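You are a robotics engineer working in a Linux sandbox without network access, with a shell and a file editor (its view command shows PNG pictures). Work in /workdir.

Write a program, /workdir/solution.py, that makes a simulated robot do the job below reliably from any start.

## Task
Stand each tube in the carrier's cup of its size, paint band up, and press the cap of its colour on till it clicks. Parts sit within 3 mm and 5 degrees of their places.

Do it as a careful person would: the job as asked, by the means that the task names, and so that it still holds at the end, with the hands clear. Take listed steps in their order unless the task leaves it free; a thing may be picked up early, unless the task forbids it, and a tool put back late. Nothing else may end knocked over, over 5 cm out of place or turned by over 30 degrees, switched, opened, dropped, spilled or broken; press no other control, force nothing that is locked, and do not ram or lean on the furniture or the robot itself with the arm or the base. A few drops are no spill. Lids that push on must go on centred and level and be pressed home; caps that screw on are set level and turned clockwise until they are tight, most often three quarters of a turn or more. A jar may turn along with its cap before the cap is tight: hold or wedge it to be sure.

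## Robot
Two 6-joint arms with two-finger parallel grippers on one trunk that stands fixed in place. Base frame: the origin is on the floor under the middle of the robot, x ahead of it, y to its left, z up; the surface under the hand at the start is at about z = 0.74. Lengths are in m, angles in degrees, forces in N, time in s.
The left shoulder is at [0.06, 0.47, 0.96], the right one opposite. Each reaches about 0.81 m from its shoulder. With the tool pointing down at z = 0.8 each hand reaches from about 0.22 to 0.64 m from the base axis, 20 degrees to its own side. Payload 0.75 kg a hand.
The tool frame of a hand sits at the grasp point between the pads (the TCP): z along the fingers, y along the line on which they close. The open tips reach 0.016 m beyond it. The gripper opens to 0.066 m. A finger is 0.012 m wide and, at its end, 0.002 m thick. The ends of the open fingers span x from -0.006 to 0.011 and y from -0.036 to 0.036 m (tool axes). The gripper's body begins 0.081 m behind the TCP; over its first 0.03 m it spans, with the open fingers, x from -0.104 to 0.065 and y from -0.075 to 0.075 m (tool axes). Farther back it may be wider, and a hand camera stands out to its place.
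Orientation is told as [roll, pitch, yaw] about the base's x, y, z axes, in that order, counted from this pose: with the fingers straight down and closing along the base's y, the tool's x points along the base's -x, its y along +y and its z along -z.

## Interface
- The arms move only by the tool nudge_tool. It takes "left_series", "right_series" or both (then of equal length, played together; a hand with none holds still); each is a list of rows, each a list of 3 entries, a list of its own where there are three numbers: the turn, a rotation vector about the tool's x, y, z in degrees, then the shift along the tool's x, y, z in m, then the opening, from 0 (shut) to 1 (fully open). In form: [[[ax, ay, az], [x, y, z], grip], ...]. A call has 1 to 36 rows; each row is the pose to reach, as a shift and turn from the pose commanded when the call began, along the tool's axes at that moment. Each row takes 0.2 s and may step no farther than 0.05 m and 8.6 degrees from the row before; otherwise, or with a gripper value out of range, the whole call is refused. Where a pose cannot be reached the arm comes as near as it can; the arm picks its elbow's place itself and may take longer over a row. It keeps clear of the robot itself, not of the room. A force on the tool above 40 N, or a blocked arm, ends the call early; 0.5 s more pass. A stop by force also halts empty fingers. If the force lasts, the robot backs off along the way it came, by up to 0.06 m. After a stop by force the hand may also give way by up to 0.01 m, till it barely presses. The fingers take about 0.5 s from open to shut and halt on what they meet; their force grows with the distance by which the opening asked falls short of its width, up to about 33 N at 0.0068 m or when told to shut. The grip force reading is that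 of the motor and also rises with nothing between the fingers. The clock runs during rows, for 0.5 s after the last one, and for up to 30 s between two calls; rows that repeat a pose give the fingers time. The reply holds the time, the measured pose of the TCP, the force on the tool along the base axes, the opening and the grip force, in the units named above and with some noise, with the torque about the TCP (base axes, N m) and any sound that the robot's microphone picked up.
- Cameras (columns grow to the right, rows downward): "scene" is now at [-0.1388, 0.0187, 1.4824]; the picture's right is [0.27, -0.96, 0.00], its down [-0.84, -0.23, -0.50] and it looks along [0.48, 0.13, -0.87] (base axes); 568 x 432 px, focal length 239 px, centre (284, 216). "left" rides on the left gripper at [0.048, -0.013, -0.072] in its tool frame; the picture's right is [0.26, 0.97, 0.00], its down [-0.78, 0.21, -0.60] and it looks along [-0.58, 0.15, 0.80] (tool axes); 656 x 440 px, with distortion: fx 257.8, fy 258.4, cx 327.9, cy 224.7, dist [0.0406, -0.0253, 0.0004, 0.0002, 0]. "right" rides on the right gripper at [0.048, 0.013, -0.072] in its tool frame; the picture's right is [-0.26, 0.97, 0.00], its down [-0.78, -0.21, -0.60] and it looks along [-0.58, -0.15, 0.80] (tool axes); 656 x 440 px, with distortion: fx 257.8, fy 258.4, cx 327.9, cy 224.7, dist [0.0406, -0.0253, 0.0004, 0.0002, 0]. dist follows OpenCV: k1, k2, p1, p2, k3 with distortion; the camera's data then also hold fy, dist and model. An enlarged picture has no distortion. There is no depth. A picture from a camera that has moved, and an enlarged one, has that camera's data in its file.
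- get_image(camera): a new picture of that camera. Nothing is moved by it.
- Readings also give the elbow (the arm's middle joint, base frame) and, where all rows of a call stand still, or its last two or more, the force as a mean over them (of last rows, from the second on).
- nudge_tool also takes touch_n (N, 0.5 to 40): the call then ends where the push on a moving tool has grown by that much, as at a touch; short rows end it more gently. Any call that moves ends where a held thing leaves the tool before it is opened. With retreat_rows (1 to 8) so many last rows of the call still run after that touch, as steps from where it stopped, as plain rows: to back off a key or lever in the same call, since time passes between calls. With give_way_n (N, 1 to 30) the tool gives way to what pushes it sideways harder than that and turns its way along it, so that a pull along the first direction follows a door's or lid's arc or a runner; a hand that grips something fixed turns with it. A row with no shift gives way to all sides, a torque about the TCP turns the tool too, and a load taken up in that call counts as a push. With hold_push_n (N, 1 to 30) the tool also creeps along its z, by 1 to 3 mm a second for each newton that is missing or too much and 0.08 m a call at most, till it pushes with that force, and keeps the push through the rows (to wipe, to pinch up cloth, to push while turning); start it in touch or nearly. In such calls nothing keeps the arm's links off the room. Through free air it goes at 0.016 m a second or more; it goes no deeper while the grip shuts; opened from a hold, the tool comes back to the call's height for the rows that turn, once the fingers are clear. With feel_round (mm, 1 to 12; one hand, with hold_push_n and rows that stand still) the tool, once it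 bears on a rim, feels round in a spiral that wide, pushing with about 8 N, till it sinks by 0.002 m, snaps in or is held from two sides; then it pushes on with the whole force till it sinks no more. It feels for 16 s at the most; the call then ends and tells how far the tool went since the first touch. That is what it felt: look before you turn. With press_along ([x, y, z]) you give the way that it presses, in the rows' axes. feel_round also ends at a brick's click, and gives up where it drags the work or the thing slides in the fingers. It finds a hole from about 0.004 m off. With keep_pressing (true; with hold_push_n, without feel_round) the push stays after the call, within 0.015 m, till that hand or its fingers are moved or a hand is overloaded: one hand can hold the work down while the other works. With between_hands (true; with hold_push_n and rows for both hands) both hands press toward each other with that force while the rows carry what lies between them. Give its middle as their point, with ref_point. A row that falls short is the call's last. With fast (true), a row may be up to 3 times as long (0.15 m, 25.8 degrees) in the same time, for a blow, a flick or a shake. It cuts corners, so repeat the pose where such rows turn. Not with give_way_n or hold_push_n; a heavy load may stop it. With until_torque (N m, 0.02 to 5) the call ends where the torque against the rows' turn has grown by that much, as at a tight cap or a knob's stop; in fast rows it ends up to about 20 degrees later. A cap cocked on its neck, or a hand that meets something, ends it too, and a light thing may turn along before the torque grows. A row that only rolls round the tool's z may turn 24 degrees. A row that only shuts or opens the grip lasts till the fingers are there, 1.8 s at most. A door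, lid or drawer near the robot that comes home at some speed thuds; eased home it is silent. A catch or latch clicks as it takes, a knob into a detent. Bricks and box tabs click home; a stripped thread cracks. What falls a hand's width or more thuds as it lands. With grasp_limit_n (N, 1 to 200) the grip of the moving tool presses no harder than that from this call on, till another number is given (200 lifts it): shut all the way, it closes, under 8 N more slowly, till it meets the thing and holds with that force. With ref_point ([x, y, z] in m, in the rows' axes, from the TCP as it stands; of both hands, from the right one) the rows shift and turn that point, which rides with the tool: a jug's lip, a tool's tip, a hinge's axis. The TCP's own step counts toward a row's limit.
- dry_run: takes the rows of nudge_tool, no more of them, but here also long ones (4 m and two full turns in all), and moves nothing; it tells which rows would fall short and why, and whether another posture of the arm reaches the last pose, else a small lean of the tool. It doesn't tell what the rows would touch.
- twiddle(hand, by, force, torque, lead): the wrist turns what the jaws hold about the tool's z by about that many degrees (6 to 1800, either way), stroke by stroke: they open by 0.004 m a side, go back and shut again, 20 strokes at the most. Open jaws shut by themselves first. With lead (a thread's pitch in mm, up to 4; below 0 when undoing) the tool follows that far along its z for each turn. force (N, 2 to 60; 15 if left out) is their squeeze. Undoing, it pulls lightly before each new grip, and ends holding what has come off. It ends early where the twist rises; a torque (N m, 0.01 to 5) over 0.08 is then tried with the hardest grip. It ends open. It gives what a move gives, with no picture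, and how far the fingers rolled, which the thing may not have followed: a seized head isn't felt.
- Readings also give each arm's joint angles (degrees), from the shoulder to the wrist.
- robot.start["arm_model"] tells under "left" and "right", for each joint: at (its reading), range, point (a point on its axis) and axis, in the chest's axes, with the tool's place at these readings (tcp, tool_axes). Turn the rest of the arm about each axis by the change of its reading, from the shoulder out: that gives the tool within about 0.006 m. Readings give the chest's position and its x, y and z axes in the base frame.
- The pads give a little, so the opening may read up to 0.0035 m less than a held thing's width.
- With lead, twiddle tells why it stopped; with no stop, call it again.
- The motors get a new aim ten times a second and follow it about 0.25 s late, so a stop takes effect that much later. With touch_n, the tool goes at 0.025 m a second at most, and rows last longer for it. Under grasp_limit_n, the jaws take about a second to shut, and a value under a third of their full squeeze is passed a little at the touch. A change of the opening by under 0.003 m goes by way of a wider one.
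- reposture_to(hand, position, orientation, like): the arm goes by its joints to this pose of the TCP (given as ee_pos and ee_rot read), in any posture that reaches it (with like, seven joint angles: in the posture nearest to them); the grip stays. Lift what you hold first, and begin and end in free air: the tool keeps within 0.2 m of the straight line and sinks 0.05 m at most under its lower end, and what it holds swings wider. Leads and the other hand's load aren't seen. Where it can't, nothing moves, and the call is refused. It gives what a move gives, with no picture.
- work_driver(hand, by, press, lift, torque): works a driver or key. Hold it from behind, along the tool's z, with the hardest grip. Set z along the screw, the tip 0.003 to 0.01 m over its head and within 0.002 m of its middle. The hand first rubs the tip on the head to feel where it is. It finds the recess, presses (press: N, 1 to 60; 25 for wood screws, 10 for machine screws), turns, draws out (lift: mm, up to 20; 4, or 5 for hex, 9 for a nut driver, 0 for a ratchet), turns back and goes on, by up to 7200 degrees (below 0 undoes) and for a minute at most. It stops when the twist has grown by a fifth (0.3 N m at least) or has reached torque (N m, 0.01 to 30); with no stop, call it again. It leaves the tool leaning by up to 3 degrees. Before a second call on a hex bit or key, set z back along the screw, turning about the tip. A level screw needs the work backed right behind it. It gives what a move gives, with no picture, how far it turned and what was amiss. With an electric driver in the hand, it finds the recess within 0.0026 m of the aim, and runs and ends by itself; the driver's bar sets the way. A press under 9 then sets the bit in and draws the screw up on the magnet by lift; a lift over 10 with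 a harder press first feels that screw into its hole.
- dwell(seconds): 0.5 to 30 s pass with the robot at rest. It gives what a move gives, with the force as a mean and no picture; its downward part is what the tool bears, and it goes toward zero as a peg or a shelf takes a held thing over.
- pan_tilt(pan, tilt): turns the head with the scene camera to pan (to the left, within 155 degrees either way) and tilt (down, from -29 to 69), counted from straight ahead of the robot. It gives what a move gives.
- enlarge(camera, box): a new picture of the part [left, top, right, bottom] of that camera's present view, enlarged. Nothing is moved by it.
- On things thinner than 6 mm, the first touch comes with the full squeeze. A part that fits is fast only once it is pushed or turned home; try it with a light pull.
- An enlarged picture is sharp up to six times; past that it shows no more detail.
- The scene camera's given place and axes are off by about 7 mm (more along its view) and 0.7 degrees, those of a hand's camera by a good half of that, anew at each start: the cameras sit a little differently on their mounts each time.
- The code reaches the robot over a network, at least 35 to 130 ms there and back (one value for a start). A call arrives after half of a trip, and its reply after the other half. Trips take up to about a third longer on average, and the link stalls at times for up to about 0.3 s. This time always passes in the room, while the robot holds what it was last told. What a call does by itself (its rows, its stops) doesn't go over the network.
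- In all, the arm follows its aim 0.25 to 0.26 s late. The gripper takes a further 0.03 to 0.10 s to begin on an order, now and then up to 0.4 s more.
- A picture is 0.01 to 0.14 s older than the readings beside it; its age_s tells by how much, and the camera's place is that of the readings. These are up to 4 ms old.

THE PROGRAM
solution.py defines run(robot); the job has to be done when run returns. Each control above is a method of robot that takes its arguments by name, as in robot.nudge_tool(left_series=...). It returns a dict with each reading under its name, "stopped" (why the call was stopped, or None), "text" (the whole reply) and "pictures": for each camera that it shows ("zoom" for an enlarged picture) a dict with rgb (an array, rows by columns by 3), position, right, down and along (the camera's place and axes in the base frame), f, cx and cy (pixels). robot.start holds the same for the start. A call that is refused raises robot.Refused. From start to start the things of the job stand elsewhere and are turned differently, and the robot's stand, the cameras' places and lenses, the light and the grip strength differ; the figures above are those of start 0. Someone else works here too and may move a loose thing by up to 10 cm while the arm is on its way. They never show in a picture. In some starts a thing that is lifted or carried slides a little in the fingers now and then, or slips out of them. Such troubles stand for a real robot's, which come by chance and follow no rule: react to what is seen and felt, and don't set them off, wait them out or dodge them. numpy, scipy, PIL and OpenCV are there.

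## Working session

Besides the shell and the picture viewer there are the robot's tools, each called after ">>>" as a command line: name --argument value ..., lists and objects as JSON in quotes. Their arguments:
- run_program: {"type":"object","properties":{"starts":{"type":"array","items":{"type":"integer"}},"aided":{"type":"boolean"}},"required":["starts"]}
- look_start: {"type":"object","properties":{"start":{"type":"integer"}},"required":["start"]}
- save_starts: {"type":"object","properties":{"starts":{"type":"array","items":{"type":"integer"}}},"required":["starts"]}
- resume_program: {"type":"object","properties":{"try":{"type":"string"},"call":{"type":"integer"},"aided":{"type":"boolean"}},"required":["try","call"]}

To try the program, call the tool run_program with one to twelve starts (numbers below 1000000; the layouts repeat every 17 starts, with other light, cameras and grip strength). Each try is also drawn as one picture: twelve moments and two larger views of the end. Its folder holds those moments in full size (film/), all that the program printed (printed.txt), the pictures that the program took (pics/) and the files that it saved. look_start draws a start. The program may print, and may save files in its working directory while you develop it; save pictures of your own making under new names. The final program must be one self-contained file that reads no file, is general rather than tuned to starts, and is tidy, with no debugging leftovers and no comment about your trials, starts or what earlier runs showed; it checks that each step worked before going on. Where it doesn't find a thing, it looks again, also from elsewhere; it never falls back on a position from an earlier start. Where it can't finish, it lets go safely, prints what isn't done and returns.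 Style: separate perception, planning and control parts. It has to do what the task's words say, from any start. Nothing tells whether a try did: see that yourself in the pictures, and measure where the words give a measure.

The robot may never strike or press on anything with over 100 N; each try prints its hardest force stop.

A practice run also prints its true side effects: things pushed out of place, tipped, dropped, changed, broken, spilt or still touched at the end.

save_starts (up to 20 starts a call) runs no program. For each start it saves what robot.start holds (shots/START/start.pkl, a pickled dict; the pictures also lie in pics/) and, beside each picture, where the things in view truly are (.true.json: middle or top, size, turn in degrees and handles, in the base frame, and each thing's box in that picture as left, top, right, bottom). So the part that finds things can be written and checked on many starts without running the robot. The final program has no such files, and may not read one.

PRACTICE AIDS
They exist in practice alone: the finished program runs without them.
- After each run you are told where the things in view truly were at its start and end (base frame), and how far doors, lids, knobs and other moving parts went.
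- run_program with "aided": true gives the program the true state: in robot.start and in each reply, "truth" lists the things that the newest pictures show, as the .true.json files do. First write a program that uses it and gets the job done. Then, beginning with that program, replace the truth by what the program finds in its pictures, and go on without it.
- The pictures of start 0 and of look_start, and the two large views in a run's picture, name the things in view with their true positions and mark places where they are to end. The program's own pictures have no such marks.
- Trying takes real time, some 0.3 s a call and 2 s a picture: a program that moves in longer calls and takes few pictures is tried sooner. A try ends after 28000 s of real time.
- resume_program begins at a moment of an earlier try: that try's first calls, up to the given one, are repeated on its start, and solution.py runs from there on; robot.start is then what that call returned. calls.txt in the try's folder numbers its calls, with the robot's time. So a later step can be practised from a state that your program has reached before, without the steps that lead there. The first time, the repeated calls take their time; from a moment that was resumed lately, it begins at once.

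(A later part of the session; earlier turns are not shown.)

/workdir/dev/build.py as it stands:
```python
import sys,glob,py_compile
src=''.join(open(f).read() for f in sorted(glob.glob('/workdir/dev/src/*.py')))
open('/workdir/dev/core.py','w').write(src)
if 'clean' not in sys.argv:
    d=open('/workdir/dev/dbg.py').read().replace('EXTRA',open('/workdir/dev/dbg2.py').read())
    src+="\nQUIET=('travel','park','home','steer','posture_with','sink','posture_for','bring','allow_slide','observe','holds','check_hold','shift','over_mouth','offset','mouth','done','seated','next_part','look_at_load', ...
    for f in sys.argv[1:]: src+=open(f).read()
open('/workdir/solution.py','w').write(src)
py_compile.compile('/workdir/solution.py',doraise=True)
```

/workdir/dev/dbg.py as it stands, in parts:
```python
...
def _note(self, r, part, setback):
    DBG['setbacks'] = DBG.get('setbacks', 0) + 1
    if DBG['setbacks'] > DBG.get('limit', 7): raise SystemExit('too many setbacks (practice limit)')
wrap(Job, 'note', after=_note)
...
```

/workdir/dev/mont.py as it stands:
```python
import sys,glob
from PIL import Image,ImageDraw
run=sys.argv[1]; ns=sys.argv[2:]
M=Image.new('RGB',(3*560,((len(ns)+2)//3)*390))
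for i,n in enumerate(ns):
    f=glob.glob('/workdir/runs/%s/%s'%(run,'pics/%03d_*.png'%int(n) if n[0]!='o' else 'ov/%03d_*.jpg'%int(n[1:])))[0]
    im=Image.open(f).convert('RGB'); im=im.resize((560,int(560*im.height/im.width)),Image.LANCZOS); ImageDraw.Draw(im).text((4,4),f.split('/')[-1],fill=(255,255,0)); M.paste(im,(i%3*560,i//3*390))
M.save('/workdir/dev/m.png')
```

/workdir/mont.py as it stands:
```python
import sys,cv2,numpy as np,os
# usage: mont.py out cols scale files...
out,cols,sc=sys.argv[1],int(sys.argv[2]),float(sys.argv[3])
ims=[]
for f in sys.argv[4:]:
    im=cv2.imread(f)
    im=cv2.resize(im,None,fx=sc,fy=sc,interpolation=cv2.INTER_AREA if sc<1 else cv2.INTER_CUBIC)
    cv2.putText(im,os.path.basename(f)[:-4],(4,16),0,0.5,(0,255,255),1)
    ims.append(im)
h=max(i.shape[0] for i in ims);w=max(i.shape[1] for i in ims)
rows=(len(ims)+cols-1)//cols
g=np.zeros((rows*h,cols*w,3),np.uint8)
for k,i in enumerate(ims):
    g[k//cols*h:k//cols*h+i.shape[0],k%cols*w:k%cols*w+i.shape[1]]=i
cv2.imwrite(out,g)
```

>>> run_program --starts '[90,91,92,93,94,95,96,97,98,99,100,101]'

```text
start 90: the program ran to its end; ended at 620 s after 704 calls; force stops 0; side effects: none; picture: runs/038_start90/film.png
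truly, at the start (base frame, m): tube carrier middle [0.502, 0.023, 0.763], turned -31.0 degrees; yellow banded tube middle [0.34, 0.392, 0.766], turned -90.0 degrees; red banded tube middle [0.34, 0.264, 0.77], turned -90.0 degrees; blue banded tube middle [0.34, 0.456, 0.773], turned -90.0 degrees; green banded tube middle [0.34, 0.328, 0.777], turned -90.0 degrees; end cap middle [0.453, -0.182, 0.75], turned -70.0 degrees; end cap middle [0.279, -0.193, 0.75], turned -157.0 degrees; end cap middle [0.268, -0.126, 0.75], turned 115.0 degrees; end cap middle [0.304, -0.036, 0.75], turned -22.0 degrees
truly, at the end (base frame, m): tube carrier middle [0.503, 0.023, 0.763], turned -31.0 degrees; yellow banded tube middle [0.416, 0.082, 0.813], turned 36.0 degrees; red banded tube middle [0.471, 0.048, 0.813], turned -159.0 degrees; blue banded tube middle [0.531, 0.013, 0.813], turned -163.0 degrees; green banded tube middle [0.595, -0.027, 0.813], turned -153.0 degrees; end cap middle [0.416, 0.082, 0.871], turned 39.0 degrees; end cap middle [0.471, 0.048, 0.871], turned 42.0 degrees; end cap middle [0.531, 0.013, 0.871], turned -178.0 degrees; end cap middle [0.595, -0.027, 0.871], turned -133.0 degrees
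All tubes stand and all caps clicked.

start 91: the program ran to its end; ended at 627 s after 712 calls; force stops 0; side effects: none; picture: runs/038_start91/film.png
truly, at the start (base frame, m): tube carrier middle [0.413, 0.067, 0.763], turned -35.0 degrees; yellow banded tube middle [0.39, 0.342, 0.766], turned -90.0 degrees; red banded tube middle [0.39, 0.214, 0.77], turned -90.0 degrees; blue banded tube middle [0.39, 0.406, 0.773], turned -90.0 degrees; green banded tube middle [0.39, 0.278, 0.777], turned -90.0 degrees; end cap middle [0.271, -0.179, 0.75], turned 100.0 degrees; end cap middle [0.346, -0.147, 0.75], turned -27.0 degrees; end cap middle [0.428, -0.382, 0.75], turned 158.0 degrees; end cap middle [0.33, -0.306, 0.75], turned -39.0 degrees
truly, at the end (base frame, m): tube carrier middle [0.414, 0.067, 0.763], turned -35.0 degrees; yellow banded tube middle [0.331, 0.133, 0.813], turned 20.0 degrees; red banded tube middle [0.384, 0.095, 0.813], turned -105.0 degrees; blue banded tube middle [0.441, 0.054, 0.813], turned -167.0 degrees; green banded tube middle [0.502, 0.011, 0.813], turned 164.0 degrees; end cap middle [0.331, 0.133, 0.871], turned -45.0 degrees; end cap middle [0.384, 0.095, 0.871], turned -173.0 degrees; end cap middle [0.441, 0.054, 0.871], turned 51.0 degrees; end cap middle [0.502, 0.011, 0.871], turned -6.0 degrees
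All tubes stand and all caps clicked.

start 92: the program ran to its end; ended at 624 s after 708 calls; force stops 0; side effects: none; picture: runs/038_start92/film.png
truly, at the start (base frame, m): tube carrier middle [0.496, -0.014, 0.763], turned 178.0 degrees; yellow banded tube middle [0.39, 0.292, 0.766], turned -90.0 degrees; red banded tube middle [0.39, 0.164, 0.77], turned -90.0 degrees; blue banded tube middle [0.39, 0.356, 0.773], turned -90.0 degrees; green banded tube middle [0.39, 0.228, 0.777], turned -90.0 degrees; end cap middle [0.509, -0.113, 0.75], turned -153.0 degrees; end cap middle [0.463, -0.196, 0.75], turned 102.0 degrees; end cap middle [0.458, -0.294, 0.75], turned 28.0 degrees; end cap middle [0.571, -0.219, 0.75], turned -45.0 degrees
truly, at the end (base frame, m): tube carrier middle [0.496, -0.014, 0.763], turned 178.0 degrees; yellow banded tube middle [0.6, -0.023, 0.813], turned 48.0 degrees; red banded tube middle [0.535, -0.021, 0.813], turned -141.0 degrees; blue banded tube middle [0.465, -0.019, 0.813], turned -141.0 degrees; green banded tube middle [0.39, -0.017, 0.813], turned -141.0 degrees; end cap middle [0.6, -0.023, 0.871], turned -115.0 degrees; end cap middle [0.535, -0.021, 0.871], turned -141.0 degrees; end cap middle [0.465, -0.019, 0.871], turned -154.0 degrees; end cap middle [0.39, -0.017, 0.871], turned 13.0 degrees
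All tubes stand and all caps clicked.

start 93: the program ran to its end; ended at 699 s after 742 calls; force stops 0; side effects: none; picture: runs/038_start93/film.png
truly, at the start (base frame, m): tube carrier middle [0.566, 0.005, 0.763], turned 157.0 degrees; yellow banded tube middle [0.39, 0.342, 0.766], turned -90.0 degrees; red banded tube middle [0.39, 0.214, 0.77], turned -90.0 degrees; blue banded tube middle [0.39, 0.406, 0.773], turned -90.0 degrees; green banded tube middle [0.39, 0.278, 0.777], turned -90.0 degrees; end cap middle [0.494, -0.139, 0.75], turned -143.0 degrees; end cap middle [0.271, -0.12, 0.75], turned -142.0 degrees; end cap middle [0.371, -0.087, 0.75], turned 62.0 degrees; end cap middle [0.313, 0.025, 0.75], turned 60.0 degrees
truly, at the end (base frame, m): tube carrier middle [0.567, 0.005, 0.763], turned 157.0 degrees; yellow banded tube middle [0.661, -0.042, 0.813], turned -30.0 degrees; red banded tube middle [0.601, -0.017, 0.813], turned -155.0 degrees; blue banded tube middle [0.537, 0.011, 0.813], turned -165.0 degrees; green banded tube middle [0.468, 0.041, 0.813], turned -135.0 degrees; end cap middle [0.661, -0.042, 0.871], turned 140.0 degrees; end cap middle [0.601, -0.017, 0.871], turned 115.0 degrees; end cap middle [0.537, 0.011, 0.871], turned 49.0 degrees; end cap middle [0.468, 0.041, 0.871], turned -12.0 degrees
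All tubes stand and all caps clicked.

start 94: the program ran to its end; ended at 700 s after 743 calls; force stops 0; side effects: none; picture: runs/038_start94/film.png
truly, at the start (base frame, m): tube carrier middle [0.51, -0.03, 0.763], turned -111.0 degrees; yellow banded tube middle [0.39, 0.342, 0.766], turned -90.0 degrees; red banded tube middle [0.39, 0.214, 0.77], turned -90.0 degrees; blue banded tube middle [0.39, 0.406, 0.773], turned -90.0 degrees; green banded tube middle [0.39, 0.278, 0.777], turned -90.0 degrees; end cap middle [0.646, -0.181, 0.75], turned 48.0 degrees; end cap middle [0.314, -0.206, 0.75], turned -135.0 degrees; end cap middle [0.45, -0.289, 0.75], turned -3.0 degrees; end cap middle [0.309, -0.029, 0.75], turned -15.0 degrees
truly, at the end (base frame, m): tube carrier middle [0.51, -0.03, 0.763], turned -111.0 degrees; yellow banded tube middle [0.552, 0.066, 0.813], turned 49.0 degrees; red banded tube middle [0.529, 0.005, 0.813], turned -102.0 degrees; blue banded tube middle [0.504, -0.06, 0.813], turned -111.0 degrees; green banded tube middle [0.478, -0.131, 0.813], turned -122.0 degrees; end cap middle [0.552, 0.066, 0.871], turned 99.0 degrees; end cap middle [0.529, 0.005, 0.871], turned 14.0 degrees; end cap middle [0.504, -0.06, 0.871], turned 166.0 degrees; end cap middle [0.478, -0.131, 0.871], turned 54.0 degrees
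All tubes stand and all caps clicked.

start 95: the program ran to its end; ended at 697 s after 787 calls; force stops 0; side effects: none; picture: runs/038_start95/film.png
truly, at the start (base frame, m): tube carrier middle [0.593, 0.089, 0.763], turned -123.0 degrees; yellow banded tube middle [0.39, 0.392, 0.766], turned -90.0 degrees; red banded tube middle [0.39, 0.264, 0.77], turned -90.0 degrees; blue banded tube middle [0.39, 0.456, 0.773], turned -90.0 degrees; green banded tube middle [0.39, 0.328, 0.777], turned -90.0 degrees; end cap middle [0.537, -0.099, 0.75], turned 8.0 degrees; end cap middle [0.594, -0.122, 0.75], turned 144.0 degrees; end cap middle [0.302, -0.261, 0.75], turned -74.0 degrees; end cap middle [0.424, -0.139, 0.75], turned -101.0 degrees
truly, at the end (base frame, m): tube carrier middle [0.593, 0.089, 0.763], turned -123.0 degrees; yellow banded tube middle [0.655, 0.174, 0.813], turned 62.0 degrees; red banded tube middle [0.619, 0.12, 0.813], turned -125.0 degrees; blue banded tube middle [0.582, 0.06, 0.813], turned -130.0 degrees; green banded tube middle [0.541, -0.003, 0.813], turned -112.0 degrees; end cap middle [0.655, 0.174, 0.871], turned -5.0 degrees; end cap middle [0.619, 0.12, 0.871], turned 113.0 degrees; end cap middle [0.582, 0.06, 0.871], turned 74.0 degrees; end cap middle [0.541, -0.003, 0.871], turned 167.0 degrees
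All tubes stand and all caps clicked.

start 96: the program ran to its end; ended at 775 s after 882 calls; force stops 0; side effects: none; picture: runs/038_start96/film.png
truly, at the start (base frame, m): tube carrier middle [0.643, -0.16, 0.763], turned -179.0 degrees; yellow banded tube middle [0.44, 0.392, 0.766], turned -90.0 degrees; red banded tube middle [0.44, 0.264, 0.77], turned -90.0 degrees; blue banded tube middle [0.44, 0.456, 0.773], turned -90.0 degrees; green banded tube middle [0.44, 0.328, 0.777], turned -90.0 degrees; end cap middle [0.484, -0.032, 0.75], turned -176.0 degrees; end cap middle [0.479, -0.32, 0.75], turned -9.0 degrees; end cap middle [0.321, -0.075, 0.75], turned -63.0 degrees; end cap middle [0.301, -0.254, 0.75], turned 77.0 degrees
truly, at the end (base frame, m): tube carrier middle [0.643, -0.159, 0.763], turned -179.0 degrees; yellow banded tube middle [0.748, -0.164, 0.813], turned -39.0 degrees; red banded tube middle [0.683, -0.165, 0.813], turned 152.0 degrees; blue banded tube middle [0.613, -0.166, 0.813], turned 139.0 degrees; green banded tube middle [0.538, -0.167, 0.813], turned 141.0 degrees; end cap middle [0.748, -0.164, 0.871], turned 135.0 degrees; end cap middle [0.683, -0.165, 0.871], turned 1.0 degrees; end cap middle [0.613, -0.166, 0.871], turned 26.0 degrees; end cap middle [0.538, -0.167, 0.871], turned -82.0 degrees
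Setback: the yellow tube isn't seen where it was
All tubes stand and all caps clicked.

start 97: the program ran to its end; ended at 639 s after 728 calls; force stops 0; side effects: none; picture: runs/038_start97/film.png
truly, at the start (base frame, m): tube carrier middle [0.432, 0.05, 0.763], turned 92.0 degrees; yellow banded tube middle [0.34, 0.392, 0.766], turned -90.0 degrees; red banded tube middle [0.34, 0.264, 0.77], turned -90.0 degrees; blue banded tube middle [0.34, 0.456, 0.773], turned -90.0 degrees; green banded tube middle [0.34, 0.328, 0.777], turned -90.0 degrees; end cap middle [0.281, 0.072, 0.75], turned -172.0 degrees; end cap middle [0.283, -0.292, 0.75], turned -112.0 degrees; end cap middle [0.275, -0.197, 0.75], turned 80.0 degrees; end cap middle [0.347, -0.355, 0.75], turned 116.0 degrees
truly, at the end (base frame, m): tube carrier middle [0.432, 0.05, 0.763], turned 92.0 degrees; yellow banded tube middle [0.431, -0.056, 0.813], turned 83.0 degrees; red banded tube middle [0.428, 0.009, 0.813], turned -137.0 degrees; blue banded tube middle [0.425, 0.079, 0.813], turned -138.0 degrees; green banded tube middle [0.422, 0.154, 0.813], turned -129.0 degrees; end cap middle [0.431, -0.056, 0.871], turned 131.0 degrees; end cap middle [0.428, 0.009, 0.871], turned 141.0 degrees; end cap middle [0.425, 0.079, 0.871], turned 2.0 degrees; end cap middle [0.422, 0.154, 0.871], turned 168.0 degrees
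Setback: the blue cap isn't seen where it was
All tubes stand and all caps clicked.

start 98: the program ran to its end; ended at 589 s after 698 calls; force stops 0; side effects: none; picture: runs/038_start98/film.png
truly, at the start (base frame, m): tube carrier middle [0.515, 0.009, 0.763], turned -9.0 degrees; yellow banded tube middle [0.49, 0.392, 0.766], turned -90.0 degrees; red banded tube middle [0.49, 0.264, 0.77], turned -90.0 degrees; blue banded tube middle [0.49, 0.456, 0.773], turned -90.0 degrees; green banded tube middle [0.49, 0.328, 0.777], turned -90.0 degrees; end cap middle [0.619, -0.122, 0.75], turned 39.0 degrees; end cap middle [0.518, -0.17, 0.75], turned -17.0 degrees; end cap middle [0.391, -0.126, 0.75], turned 174.0 degrees; end cap middle [0.559, -0.26, 0.75], turned -15.0 degrees
truly, at the end (base frame, m): tube carrier middle [0.515, 0.009, 0.763], turned -9.0 degrees; yellow banded tube middle [0.412, 0.032, 0.813], turned 41.0 degrees; red banded tube middle [0.477, 0.021, 0.813], turned -138.0 degrees; blue banded tube middle [0.546, 0.01, 0.813], turned -139.0 degrees; green banded tube middle [0.62, -0.002, 0.813], turned -147.0 degrees; end cap middle [0.412, 0.032, 0.871], turned 60.0 degrees; end cap middle [0.477, 0.021, 0.871], turned 35.0 degrees; end cap middle [0.546, 0.01, 0.871], turned -85.0 degrees; end cap middle [0.62, -0.002, 0.871], turned -74.0 degrees
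All tubes stand and all caps clicked.

start 99: the program ran to its end; ended at 712 s after 765 calls; force stops 0; side effects: none; picture: runs/038_start99/film.png
truly, at the start (base frame, m): tube carrier middle [0.492, -0.067, 0.763], turned 136.0 degrees; yellow banded tube middle [0.39, 0.242, 0.766], turned -90.0 degrees; red banded tube middle [0.39, 0.114, 0.77], turned -90.0 degrees; blue banded tube middle [0.39, 0.306, 0.773], turned -90.0 degrees; green banded tube middle [0.39, 0.178, 0.777], turned -90.0 degrees; end cap middle [0.309, -0.191, 0.75], turned 12.0 degrees; end cap middle [0.305, -0.1, 0.75], turned 112.0 degrees; end cap middle [0.416, -0.297, 0.75], turned 176.0 degrees; end cap middle [0.494, -0.255, 0.75], turned -7.0 degrees
truly, at the end (base frame, m): tube carrier middle [0.492, -0.067, 0.763], turned 136.0 degrees; yellow banded tube middle [0.563, -0.144, 0.813], turned -31.0 degrees; red banded tube middle [0.516, -0.099, 0.813], turned -164.0 degrees; blue banded tube middle [0.466, -0.05, 0.813], turned -105.0 degrees; green banded tube middle [0.412, 0.001, 0.813], turned -134.0 degrees; end cap middle [0.563, -0.144, 0.871], turned 149.0 degrees; end cap middle [0.516, -0.099, 0.871], turned -81.0 degrees; end cap middle [0.466, -0.05, 0.871], turned -38.0 degrees; end cap middle [0.412, 0.001, 0.871], turned -119.0 degrees
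All tubes stand and all caps clicked.

start 100: the program ran to its end; ended at 740 s after 849 calls; force stops 0; side effects: none; picture: runs/038_start100/film.png
truly, at the start (base frame, m): tube carrier middle [0.571, 0.064, 0.763], turned -124.0 degrees; yellow banded tube middle [0.49, 0.392, 0.766], turned -90.0 degrees; red banded tube middle [0.49, 0.264, 0.77], turned -90.0 degrees; blue banded tube middle [0.49, 0.456, 0.773], turned -90.0 degrees; green banded tube middle [0.49, 0.328, 0.777], turned -90.0 degrees; end cap middle [0.57, -0.153, 0.75], turned -156.0 degrees; end cap middle [0.493, -0.247, 0.75], turned -53.0 degrees; end cap middle [0.39, -0.043, 0.75], turned 8.0 degrees; end cap middle [0.49, -0.416, 0.75], turned -137.0 degrees
truly, at the end (base frame, m): tube carrier middle [0.571, 0.064, 0.763], turned -124.0 degrees; yellow banded tube middle [0.635, 0.148, 0.813], turned 52.0 degrees; red banded tube middle [0.598, 0.094, 0.813], turned -127.0 degrees; blue banded tube middle [0.559, 0.036, 0.813], turned -136.0 degrees; green banded tube middle [0.516, -0.026, 0.813], turned -114.0 degrees; end cap middle [0.635, 0.148, 0.871], turned 163.0 degrees; end cap middle [0.598, 0.094, 0.871], turned -167.0 degrees; end cap middle [0.559, 0.036, 0.871], turned 61.0 degrees; end cap middle [0.516, -0.026, 0.871], turned 58.0 degrees
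Setback: the red cap isn't seen where it was
All tubes stand and all caps clicked.

start 101: the program ran to its end; ended at 713 s after 829 calls; force stops 0; side effects: none; picture: runs/038_start101/film.png
truly, at the start (base frame, m): tube carrier middle [0.601, -0.112, 0.763], turned 142.0 degrees; yellow banded tube middle [0.44, 0.242, 0.766], turned -90.0 degrees; red banded tube middle [0.44, 0.114, 0.77], turned -90.0 degrees; blue banded tube middle [0.44, 0.306, 0.773], turned -90.0 degrees; green banded tube middle [0.44, 0.178, 0.777], turned -90.0 degrees; end cap middle [0.415, -0.404, 0.75], turned -38.0 degrees; end cap middle [0.457, -0.327, 0.75], turned -70.0 degrees; end cap middle [0.414, -0.178, 0.75], turned -160.0 degrees; end cap middle [0.373, 0.006, 0.75], turned 9.0 degrees
truly, at the end (base frame, m): tube carrier middle [0.602, -0.111, 0.763], turned 142.0 degrees; yellow banded tube middle [0.681, -0.181, 0.813], turned -29.0 degrees; red banded tube middle [0.629, -0.141, 0.813], turned 121.0 degrees; blue banded tube middle [0.574, -0.098, 0.813], turned 153.0 degrees; green banded tube middle [0.515, -0.052, 0.813], turned -128.0 degrees; end cap middle [0.681, -0.181, 0.871], turned -166.0 degrees; end cap middle [0.629, -0.141, 0.871], turned 73.0 degrees; end cap middle [0.574, -0.098, 0.871], turned -48.0 degrees; end cap middle [0.515, -0.052, 0.871], turned 12.0 degrees
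All tubes stand and all caps clicked.
```

```bash
cd /workdir/dev; cp ../solution.py clean_v2.py; cat ends.py; python3 ends.py 038; cat ../runs/038_start96/printed.txt; ls ../runs/038_start96/
```

```text
"""montage of the last close-up of the carrier in each try"""
import sys,glob,json,numpy as np
from PIL import Image,ImageDraw
runs=sorted(glob.glob('/workdir/runs/%s*'%sys.argv[1])); M=Image.new('RGB',(4*426,((len(runs)+3)//4)*324))
for i,r in enumerate(runs):
    fs=sorted(glob.glob(r+'/pics/*.png'),key=lambda f:int(f.split('/')[-1].split('_')[0]))
    k=max(j for j,f in enumerate(fs) if f.endswith('scene.png'))
    im=Image.open(fs[k+1]).convert('RGB').resize((426,324),Image.LANCZOS); ImageDraw.Draw(im).text((4,4),r.split('/')[-1],fill=(255,255,0))
    M.paste(im,(i%4*426,i//4*324))
M.save('/workdir/dev/ends.png')
Setback: the yellow tube isn't seen where it was
All tubes stand and all caps clicked.
calls.txt
film
film.png
pics
printed.txt
solution.py
```

View /workdir/dev/ends.png

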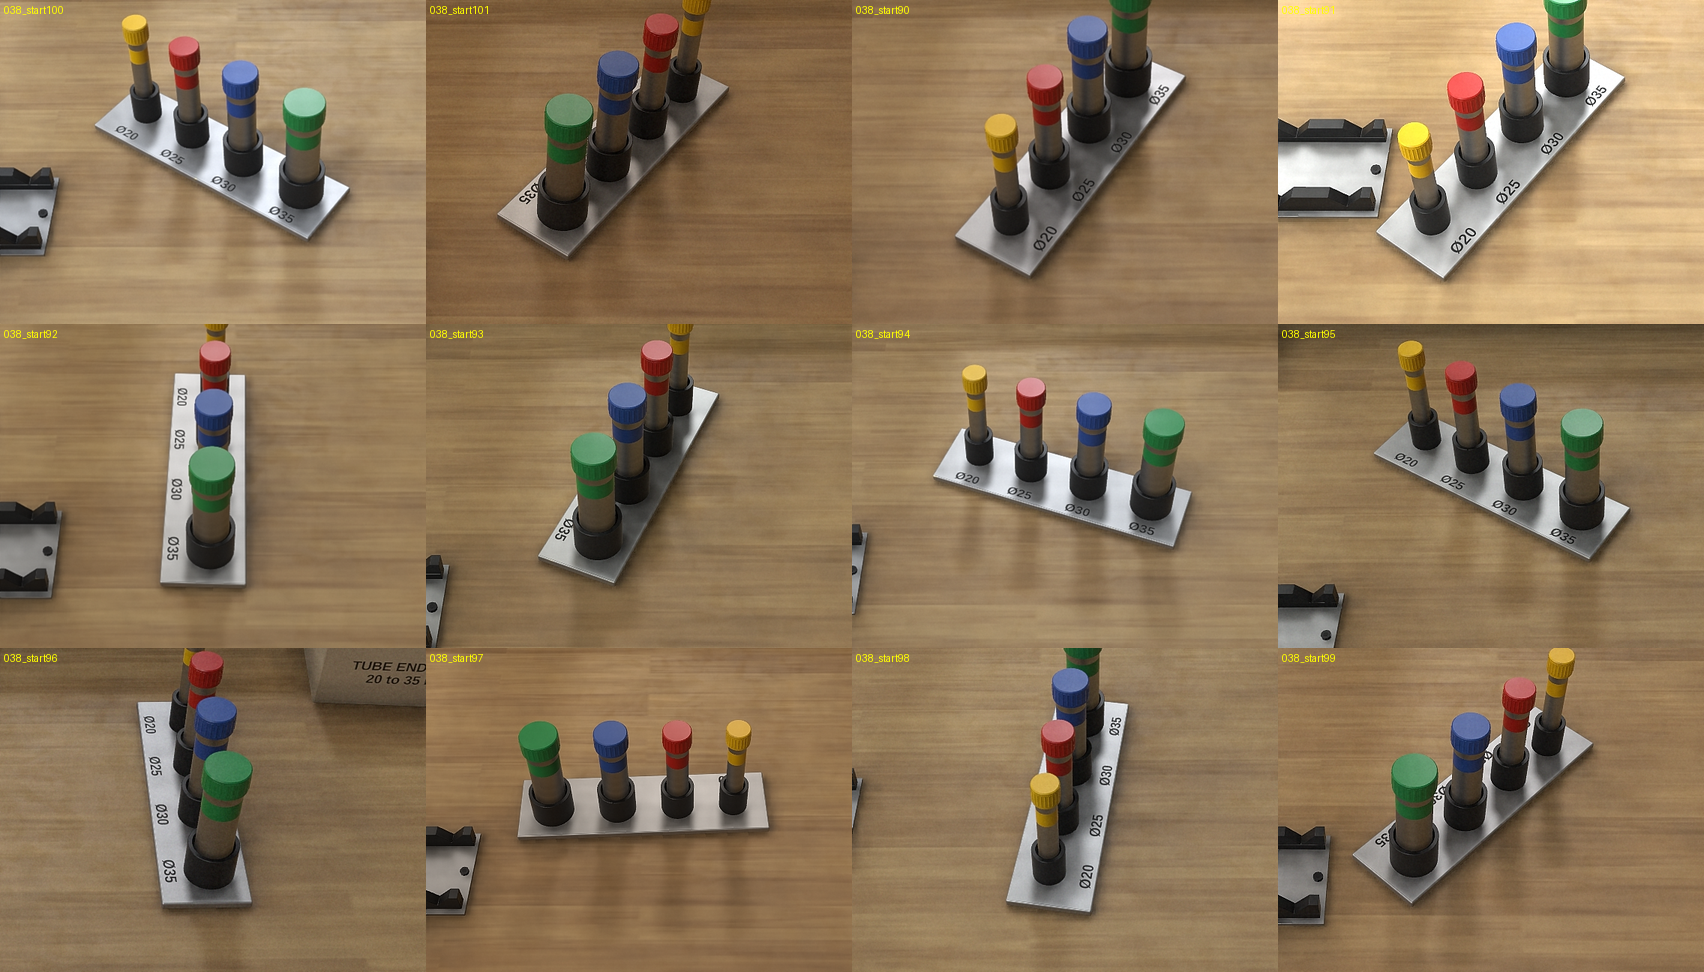

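```bash
cd /workdir/dev; grep -n pan_tilt ../runs/038_start96/calls.txt; ls ../runs/038_start96/pics | grep png | sort -n | sed -n 18,50p | tr '\n' ' '; grep -il "thud" ../runs/038_*/calls.txt; sed -n 120,185p ../runs/038_start96/calls.txt | cut -c1-60 | paste - - - 
```

```text
7:7 8.5 s pan_tilt
174:174 171.5 s pan_tilt
876:876 773.1 s pan_tilt
025_zoom.png 026_zoom.png 027_zoom.png 028_zoom.png 029_zoom.png 030_zoom.png 031_zoom.png 032_zoom.png 033_zoom.png 034_zoom.png 036_zoom.png 037_zoom.png 038_zoom.png 039_zoom.png 040_zoom.png 046_left.png 052_left.png 062_left.png 073_left.png 083_left.png 091_right.png 096_right.png 105_right.png 118_right.png 129_right.png 145_left.png 148_left.png 151_left.png 158_left.png 171_left.png 182_right.png 185_left.png 202_scene.png 120 114.3 s reposture_to	121 115.4 s reposture_to	122 116.4 s reposture_to
123 117.5 s reposture_to	124 118.9 s dwell	125 119.0 s get_image
126 119.9 s reposture_to	127 121.3 s dwell	128 121.3 s get_image
129 122.3 s reposture_to	130 123.6 s dwell	131 123.7 s get_image
132 124.6 s reposture_to	133 126.0 s nudge_tool	134 126.9 s reposture_to
135 127.8 s reposture_to	136 129.1 s dwell	137 129.2 s get_image
138 130.5 s reposture_to	139 131.6 s reposture_to	140 132.6 s reposture_to
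141 133.7 s reposture_to	142 134.7 s reposture_to	143 135.8 s reposture_to
144 136.8 s reposture_to	145 137.9 s reposture_to	146 138.9 s reposture_to
147 140.3 s dwell	148 140.4 s get_image	149 141.8 s nudge_tool
150 143.1 s reposture_to	151 144.3 s reposture_to	152 145.5 s reposture_to
153 146.7 s reposture_to	154 147.8 s reposture_to	155 149.0 s reposture_to
156 150.2 s reposture_to	157 151.6 s dwell	158 151.7 s get_image
159 152.9 s nudge_tool	160 154.3 s dwell	161 154.4 s get_image
162 157.1 s reposture_to	163 158.3 s reposture_to	164 159.5 s reposture_to
165 160.8 s reposture_to	166 162.0 s reposture_to	167 163.2 s reposture_to
168 164.4 s reposture_to	169 165.6 s reposture_to	170 166.8 s reposture_to
171 168.0 s reposture_to	172 169.2 s reposture_to	173 170.4 s reposture_to
174 171.5 s pan_tilt	175 172.8 s dwell	176 172.9 s get_image
177 173.0 s enlarge	178 173.2 s enlarge	179 173.3 s enlarge
180 173.4 s enlarge	181 173.5 s enlarge	182 173.6 s enlarge
183 173.7 s enlarge	184 177.6 s reposture_to	185 178.9 s reposture_to
```

```bash
cd /workdir/dev; ls ../runs/038_start96/pics | grep png | sort -n | sed -n 48,75p | tr '\n' ' '; python3 mont.py 038_start96 158 171 182 185 202 204
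```

```text
182_right.png 185_left.png 202_scene.png 203_zoom.png 204_zoom.png 205_zoom.png 206_zoom.png 207_zoom.png 208_zoom.png 209_zoom.png 218_left.png 227_right.png 230_right.png 233_right.png 241_right.png 257_right.png 258_zoom.png 259_zoom.png 264_right.png 265_zoom.png 266_zoom.png 270_right.png 271_zoom.png 272_zoom.png 275_right.png 276_zoom.png 277_zoom.png 282_right.png 
```

View /workdir/dev/m.png

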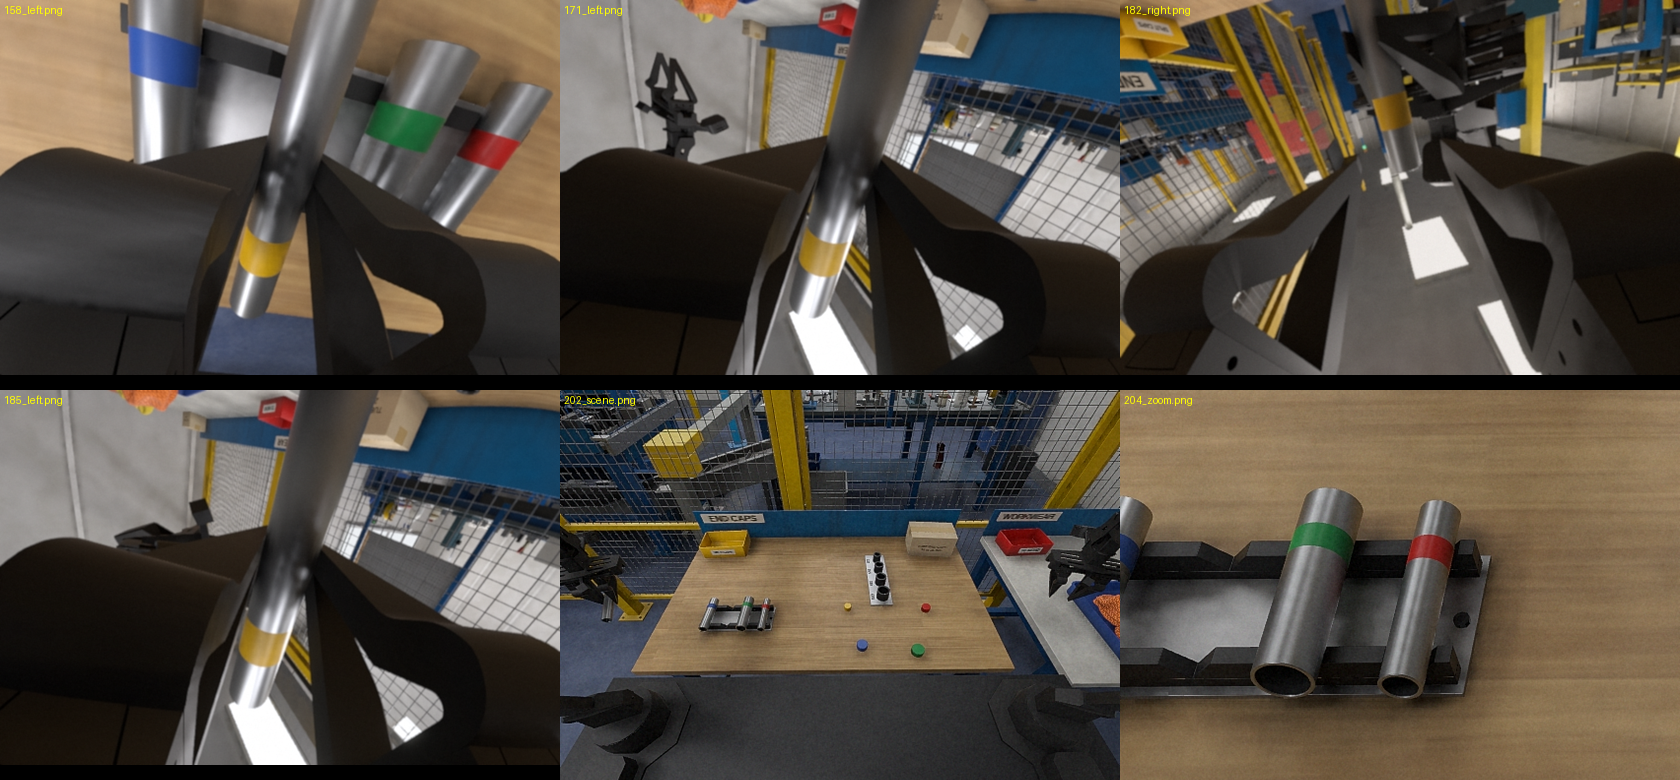

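```bash
cd /workdir/dev; sed -i "s/DBG.get('limit', 7)/DBG.get('limit', 14)/" dbg.py; python3 build.py; grep -c DROP ../solution.py
```

```text
0
```

>>> run_program --starts '[119,120,121,122,123,130,133,135,140,147,157,164]' --aided true

```text
start 119: the program ran to its end; ended at 863 s after 716 calls; force stops 0; side effects: none; picture: runs/039_start119/film.png
truly, at the start (base frame, m): tube carrier middle [0.391, 0.06, 0.763], turned -93.0 degrees; yellow banded tube middle [0.34, 0.392, 0.766], turned -90.0 degrees; red banded tube middle [0.34, 0.264, 0.77], turned -90.0 degrees; blue banded tube middle [0.34, 0.456, 0.773], turned -90.0 degrees; green banded tube middle [0.34, 0.328, 0.777], turned -90.0 degrees; end cap middle [0.335, -0.129, 0.75], turned 92.0 degrees; end cap middle [0.383, -0.328, 0.75], turned 136.0 degrees; end cap middle [0.283, -0.054, 0.75], turned -11.0 degrees; end cap middle [0.533, -0.067, 0.75], turned 142.0 degrees
truly, at the end (base frame, m): tube carrier middle [0.391, 0.06, 0.763], turned -93.0 degrees; yellow banded tube middle [0.403, 0.165, 0.813], turned 35.0 degrees; red banded tube middle [0.399, 0.1, 0.813], turned -135.0 degrees; blue banded tube middle [0.395, 0.031, 0.813], turned -140.0 degrees; green banded tube middle [0.392, -0.045, 0.813], turned -143.0 degrees; end cap middle [0.403, 0.165, 0.871], turned -11.0 degrees; end cap middle [0.399, 0.1, 0.871], turned 42.0 degrees; end cap middle [0.395, 0.031, 0.871], turned 25.0 degrees; end cap middle [0.392, -0.045, 0.871], turned 159.0 degrees
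All tubes stand and all caps clicked.

start 120: the program ran to its end; ended at 770 s after 692 calls; force stops 0; side effects: none; picture: runs/039_start120/film.png
truly, at the start (base frame, m): tube carrier middle [0.524, 0.045, 0.763], turned 9.0 degrees; yellow banded tube middle [0.49, 0.392, 0.766], turned -90.0 degrees; red banded tube middle [0.49, 0.264, 0.77], turned -90.0 degrees; blue banded tube middle [0.49, 0.456, 0.773], turned -90.0 degrees; green banded tube middle [0.49, 0.328, 0.777], turned -90.0 degrees; end cap middle [0.513, -0.096, 0.75], turned -36.0 degrees; end cap middle [0.433, -0.069, 0.75], turned -14.0 degrees; end cap middle [0.423, -0.214, 0.75], turned 63.0 degrees; end cap middle [0.39, -0.149, 0.75], turned -85.0 degrees
truly, at the end (base frame, m): tube carrier middle [0.525, 0.045, 0.763], turned 9.0 degrees; yellow banded tube middle [0.42, 0.034, 0.813], turned 39.0 degrees; red banded tube middle [0.484, 0.045, 0.813], turned -127.0 degrees; blue banded tube middle [0.553, 0.055, 0.813], turned -131.0 degrees; green banded tube middle [0.627, 0.067, 0.813], turned -143.0 degrees; end cap middle [0.42, 0.034, 0.871], turned 3.0 degrees; end cap middle [0.484, 0.045, 0.871], turned -14.0 degrees; end cap middle [0.553, 0.055, 0.871], turned 73.0 degrees; end cap middle [0.627, 0.067, 0.871], turned -66.0 degrees
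All tubes stand and all caps clicked.

start 121: the program ran to its end; ended at 878 s after 761 calls; force stops 0; side effects: none; picture: runs/039_start121/film.png
truly, at the start (base frame, m): tube carrier middle [0.548, 0.013, 0.763], turned -176.0 degrees; yellow banded tube middle [0.34, 0.342, 0.766], turned -90.0 degrees; red banded tube middle [0.34, 0.214, 0.77], turned -90.0 degrees; blue banded tube middle [0.34, 0.406, 0.773], turned -90.0 degrees; green banded tube middle [0.34, 0.278, 0.777], turned -90.0 degrees; end cap middle [0.345, -0.178, 0.75], turned 99.0 degrees; end cap middle [0.342, -0.117, 0.75], turned -44.0 degrees; end cap middle [0.29, -0.419, 0.75], turned 140.0 degrees; end cap middle [0.363, -0.292, 0.75], turned 124.0 degrees
truly, at the end (base frame, m): tube carrier middle [0.548, 0.013, 0.763], turned -176.0 degrees; yellow banded tube middle [0.653, 0.015, 0.813], turned 53.0 degrees; red banded tube middle [0.588, 0.01, 0.813], turned -146.0 degrees; blue banded tube middle [0.518, 0.005, 0.813], turned -136.0 degrees; green banded tube middle [0.443, -0.001, 0.813], turned -135.0 degrees; end cap middle [0.653, 0.015, 0.871], turned -96.0 degrees; end cap middle [0.588, 0.01, 0.871], turned -52.0 degrees; end cap middle [0.518, 0.005, 0.871], turned -65.0 degrees; end cap middle [0.443, -0.001, 0.871], turned -1.0 degrees
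All tubes stand and all caps clicked.

start 122: the simulator could not run this start; take another

start 123: the program ran to its end; ended at 1205 s after 972 calls; force stops 0; side effects: none; picture: runs/039_start123/film.png
truly, at the start (base frame, m): tube carrier middle [0.634, -0.172, 0.763], turned 30.0 degrees; yellow banded tube middle [0.44, 0.292, 0.766], turned -90.0 degrees; red banded tube middle [0.44, 0.164, 0.77], turned -90.0 degrees; blue banded tube middle [0.44, 0.356, 0.773], turned -90.0 degrees; green banded tube middle [0.44, 0.228, 0.777], turned -90.0 degrees; end cap middle [0.686, -0.387, 0.75], turned -52.0 degrees; end cap middle [0.305, -0.207, 0.75], turned 16.0 degrees; end cap middle [0.503, -0.446, 0.75], turned 113.0 degrees; end cap middle [0.366, -0.061, 0.75], turned -9.0 degrees
truly, at the end (base frame, m): tube carrier middle [0.634, -0.171, 0.763], turned 30.0 degrees; yellow banded tube middle [0.539, -0.218, 0.813], turned -39.0 degrees; red banded tube middle [0.596, -0.186, 0.813], turned 125.0 degrees; blue banded tube middle [0.657, -0.152, 0.813], turned 120.0 degrees; green banded tube middle [0.722, -0.114, 0.813], turned -94.0 degrees; end cap middle [0.539, -0.218, 0.871], turned -40.0 degrees; end cap middle [0.596, -0.186, 0.871], turned -154.0 degrees; end cap middle [0.657, -0.152, 0.871], turned -96.0 degrees; end cap middle [0.722, -0.114, 0.871], turned -28.0 degrees
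Setback: the right arm was stopped: stopped (right hand): the held thing left the tool; the commanded pose is now the measured one
Setback: the right arm was stopped: stopped (right hand): the held thing left the tool; the commanded pose is now the measured one
All tubes stand and all caps clicked.

start 130: the program ran to its end; ended at 963 s after 809 calls; force stops 0; side effects: none; picture: runs/039_start130/film.png
truly, at the start (base frame, m): tube carrier middle [0.643, -0.16, 0.763], turned -179.0 degrees; yellow banded tube middle [0.44, 0.392, 0.766], turned -90.0 degrees; red banded tube middle [0.44, 0.264, 0.77], turned -90.0 degrees; blue banded tube middle [0.44, 0.456, 0.773], turned -90.0 degrees; green banded tube middle [0.44, 0.328, 0.777], turned -90.0 degrees; end cap middle [0.484, -0.032, 0.75], turned -176.0 degrees; end cap middle [0.479, -0.32, 0.75], turned -9.0 degrees; end cap middle [0.321, -0.076, 0.75], turned -63.0 degrees; end cap middle [0.301, -0.254, 0.75], turned 77.0 degrees
truly, at the end (base frame, m): tube carrier middle [0.643, -0.16, 0.763], turned -179.0 degrees; yellow banded tube middle [0.748, -0.165, 0.813], turned -36.0 degrees; red banded tube middle [0.683, -0.166, 0.813], turned 146.0 degrees; blue banded tube middle [0.613, -0.167, 0.813], turned 141.0 degrees; green banded tube middle [0.538, -0.168, 0.813], turned 141.0 degrees; end cap middle [0.748, -0.165, 0.871], turned 140.0 degrees; end cap middle [0.683, -0.166, 0.871], turned -9.0 degrees; end cap middle [0.613, -0.167, 0.871], turned 27.0 degrees; end cap middle [0.538, -0.168, 0.871], turned -92.0 degrees
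All tubes stand and all caps clicked.

start 133: the program did not end by itself; ended at 34 s after 30 calls; force stops 0; side effects: none; picture: runs/039_start133/film.png
truly, at the start (base frame, m): tube carrier middle [0.492, -0.067, 0.763], turned 136.0 degrees; yellow banded tube middle [0.39, 0.242, 0.766], turned -90.0 degrees; red banded tube middle [0.39, 0.114, 0.77], turned -90.0 degrees; blue banded tube middle [0.39, 0.306, 0.773], turned -90.0 degrees; green banded tube middle [0.39, 0.178, 0.777], turned -90.0 degrees; end cap middle [0.309, -0.191, 0.75], turned 12.0 degrees; end cap middle [0.305, -0.1, 0.75], turned 112.0 degrees; end cap middle [0.416, -0.297, 0.75], turned 176.0 degrees; end cap middle [0.494, -0.255, 0.75], turned -7.0 degrees
truly, at the end (base frame, m): tube carrier middle [0.492, -0.067, 0.763], turned 136.0 degrees; yellow banded tube middle [0.39, 0.242, 0.766], turned -90.0 degrees; red banded tube middle [0.39, 0.114, 0.77], turned -90.0 degrees; blue banded tube middle [0.39, 0.306, 0.773], turned -90.0 degrees; green banded tube middle [0.39, 0.178, 0.777], turned -90.0 degrees; end cap middle [0.309, -0.191, 0.75], turned 12.0 degrees; end cap middle [0.305, -0.1, 0.75], turned 112.0 degrees; end cap middle [0.416, -0.297, 0.75], turned 176.0 degrees; end cap middle [0.494, -0.255, 0.75], turned -7.0 degrees

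start 135: the program ran to its end; ended at 896 s after 790 calls; force stops 0; side effects: none; picture: runs/039_start135/film.png
truly, at the start (base frame, m): tube carrier middle [0.601, -0.111, 0.763], turned 142.0 degrees; yellow banded tube middle [0.44, 0.242, 0.766], turned -90.0 degrees; red banded tube middle [0.44, 0.114, 0.77], turned -90.0 degrees; blue banded tube middle [0.44, 0.306, 0.773], turned -90.0 degrees; green banded tube middle [0.44, 0.178, 0.777], turned -90.0 degrees; end cap middle [0.415, -0.404, 0.75], turned -38.0 degrees; end cap middle [0.457, -0.327, 0.75], turned -70.0 degrees; end cap middle [0.414, -0.178, 0.75], turned -160.0 degrees; end cap middle [0.373, 0.006, 0.75], turned 9.0 degrees
truly, at the end (base frame, m): tube carrier middle [0.602, -0.111, 0.763], turned 142.0 degrees; yellow banded tube middle [0.681, -0.18, 0.813], turned -26.0 degrees; red banded tube middle [0.629, -0.14, 0.813], turned 116.0 degrees; blue banded tube middle [0.574, -0.098, 0.813], turned 152.0 degrees; green banded tube middle [0.515, -0.052, 0.813], turned -157.0 degrees; end cap middle [0.681, -0.18, 0.871], turned -166.0 degrees; end cap middle [0.629, -0.14, 0.871], turned 72.0 degrees; end cap middle [0.574, -0.098, 0.871], turned -38.0 degrees; end cap middle [0.515, -0.052, 0.871], turned 12.0 degrees
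All tubes stand and all caps clicked.

start 140: the simulator could not run this start; take another

start 147: the simulator could not run this start; take another

start 157: the simulator could not run this start; take another

start 164: the program ran to its end; ended at 946 s after 813 calls; force stops 0; side effects: none; picture: runs/039_start164/film.png
truly, at the start (base frame, m): tube carrier middle [0.643, -0.16, 0.763], turned -179.0 degrees; yellow banded tube middle [0.44, 0.392, 0.766], turned -90.0 degrees; red banded tube middle [0.44, 0.264, 0.77], turned -90.0 degrees; blue banded tube middle [0.44, 0.456, 0.773], turned -90.0 degrees; green banded tube middle [0.44, 0.328, 0.777], turned -90.0 degrees; end cap middle [0.484, -0.032, 0.75], turned -176.0 degrees; end cap middle [0.479, -0.32, 0.75], turned -9.0 degrees; end cap middle [0.321, -0.076, 0.75], turned -63.0 degrees; end cap middle [0.301, -0.254, 0.75], turned 77.0 degrees
truly, at the end (base frame, m): tube carrier middle [0.643, -0.16, 0.763], turned -179.0 degrees; yellow banded tube middle [0.747, -0.165, 0.813], turned -45.0 degrees; red banded tube middle [0.682, -0.165, 0.813], turned 156.0 degrees; blue banded tube middle [0.613, -0.166, 0.813], turned 141.0 degrees; green banded tube middle [0.538, -0.167, 0.813], turned 141.0 degrees; end cap middle [0.747, -0.165, 0.871], turned 135.0 degrees; end cap middle [0.682, -0.165, 0.871], turned -8.0 degrees; end cap middle [0.613, -0.166, 0.871], turned 27.0 degrees; end cap middle [0.538, -0.167, 0.871], turned -82.0 degrees
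All tubes stand and all caps clicked.
```

```bash
cd /workdir; df -h /workdir /tmp | cat; du -sh runs; free -m; ls -la runs/039_start133 runs/039_start122 2>&1 | head -30; tail -8 runs/039_start133/out.txt | cut -c1-200; tail -8 runs/039_start133/calls.txt; cat runs/039_start133/printed.txt; ls runs | tail -12; for r in runs/039_*; do echo $r $(grep "^end" $r/out.txt); done
```

```text
Filesystem      Size  Used Avail Use% Mounted on
/dev/vda        252G   14G   68G  17% /
/dev/vda        252G   14G   68G  17% /
12G	runs
               total        used        free      shared  buff/cache   available
Mem:            3984         429        3214          13         616        3555
Swap:              0           0           0
runs/039_start122:
total 140
drwxr-xr-x   6 agent agent   4096 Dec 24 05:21 .
drwxr-xr-x 150 agent agent   4096 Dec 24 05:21 ..
drwxr-xr-x   2 agent agent   4096 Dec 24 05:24 .link
-rw-r--r--   1 agent agent    729 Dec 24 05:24 out.txt
drwxr-xr-x   2 agent agent   4096 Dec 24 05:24 ov
drwxr-xr-x   2 agent agent   4096 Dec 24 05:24 pics
-rw-r--r--   1 agent agent      0 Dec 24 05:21 printed.txt
-rw-r--r--   1 agent agent 112822 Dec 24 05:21 solution.py
drwxr-xr-x   2 agent agent   4096 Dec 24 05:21 st

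runs/039_start133:
total 1328
drwxr-xr-x   6 agent agent    4096 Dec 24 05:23 .
drwxr-xr-x 150 agent agent    4096 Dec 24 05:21 ..
-rw-r--r--   1 agent agent     559 Jan  1  1970 calls.txt
drwxr-xr-x   2 agent agent    4096 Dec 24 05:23 film
-rw-r--r--   1 agent agent 1209753 Jan  1  1970 film.png
-rw-r--r--   1 agent agent    1753 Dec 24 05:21 out.txt
drwxr-xr-x   2 agent agent    4096 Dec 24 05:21 ov
drwxr-xr-x   2 agent agent    4096 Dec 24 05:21 pics
-rw-r--r--   1 agent agent       0 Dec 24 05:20 printed.txt
-rw-r--r--   1 agent agent  112822 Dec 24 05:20 solution.py
drwxr-xr-x   2 agent agent    4096 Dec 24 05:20 st
   search yellow cap True [ 322.86 -193.12  750.29] err [13.86 -2.12  0.29] tilt 0/0.0
     15 scene yellow cap found n 58 share 0.86 sur 0.2 innov [ 0.15 -0.04 -0.27] err [13.85 -2.18  0.29] tilt 0/0.0
   search red cap True [ 318.61 -102.15  750.3 ] err [13.61 -2.15  0.3 ] tilt 0/0.0
     15 scene red cap found n 65 share 0.92 sur 0.0 innov [ 0.03  0.02 -0.03] err [13.61 -2.16  0.3 ] tilt 0/0.0
   search blue cap True [ 430.33 -299.94  750.3 ] err [14.33 -2.94  0.3 ] tilt 0/0.0
     16 scene blue cap found n 73 share 0.92 sur 0.1 innov [ 0.04 -0.   -0.04] err [14.35 -2.96  0.3 ] tilt 0/0.0
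   search green cap True [ 509.75 -258.86  750.3 ] err [15.75 -3.86  0.3 ] tilt 0/0.0
     25 scene green cap found n 81 share 1.00 sur 0.1 innov [-0.04  0.02  0.05] err [15.76 -3.86  0.3 ] tilt 0/0.1
23 18.4 s enlarge
24 19.4 s enlarge
25 20.0 s enlarge
26 21.6 s enlarge
27 22.8 s enlarge
28 29.2 s enlarge
29 32.6 s pan_tilt
30 34.1 s dwell
039_start119
039_start120
039_start121
039_start122
039_start123
039_start130
039_start133
039_start135
039_start140
039_start147
039_start157
039_start164
runs/039_start119 end 716 calls 1479 s
runs/039_start120 end 692 calls 1405 s
runs/039_start121 end 761 calls 1492 s
runs/039_start122
runs/039_start123 end 972 calls 1774 s
runs/039_start130 end 807 calls 1566 s
runs/039_start133
runs/039_start135 end 786 calls 1531 s
runs/039_start140
runs/039_start147
runs/039_start157
runs/039_start164 end 811 calls 1571 s
```

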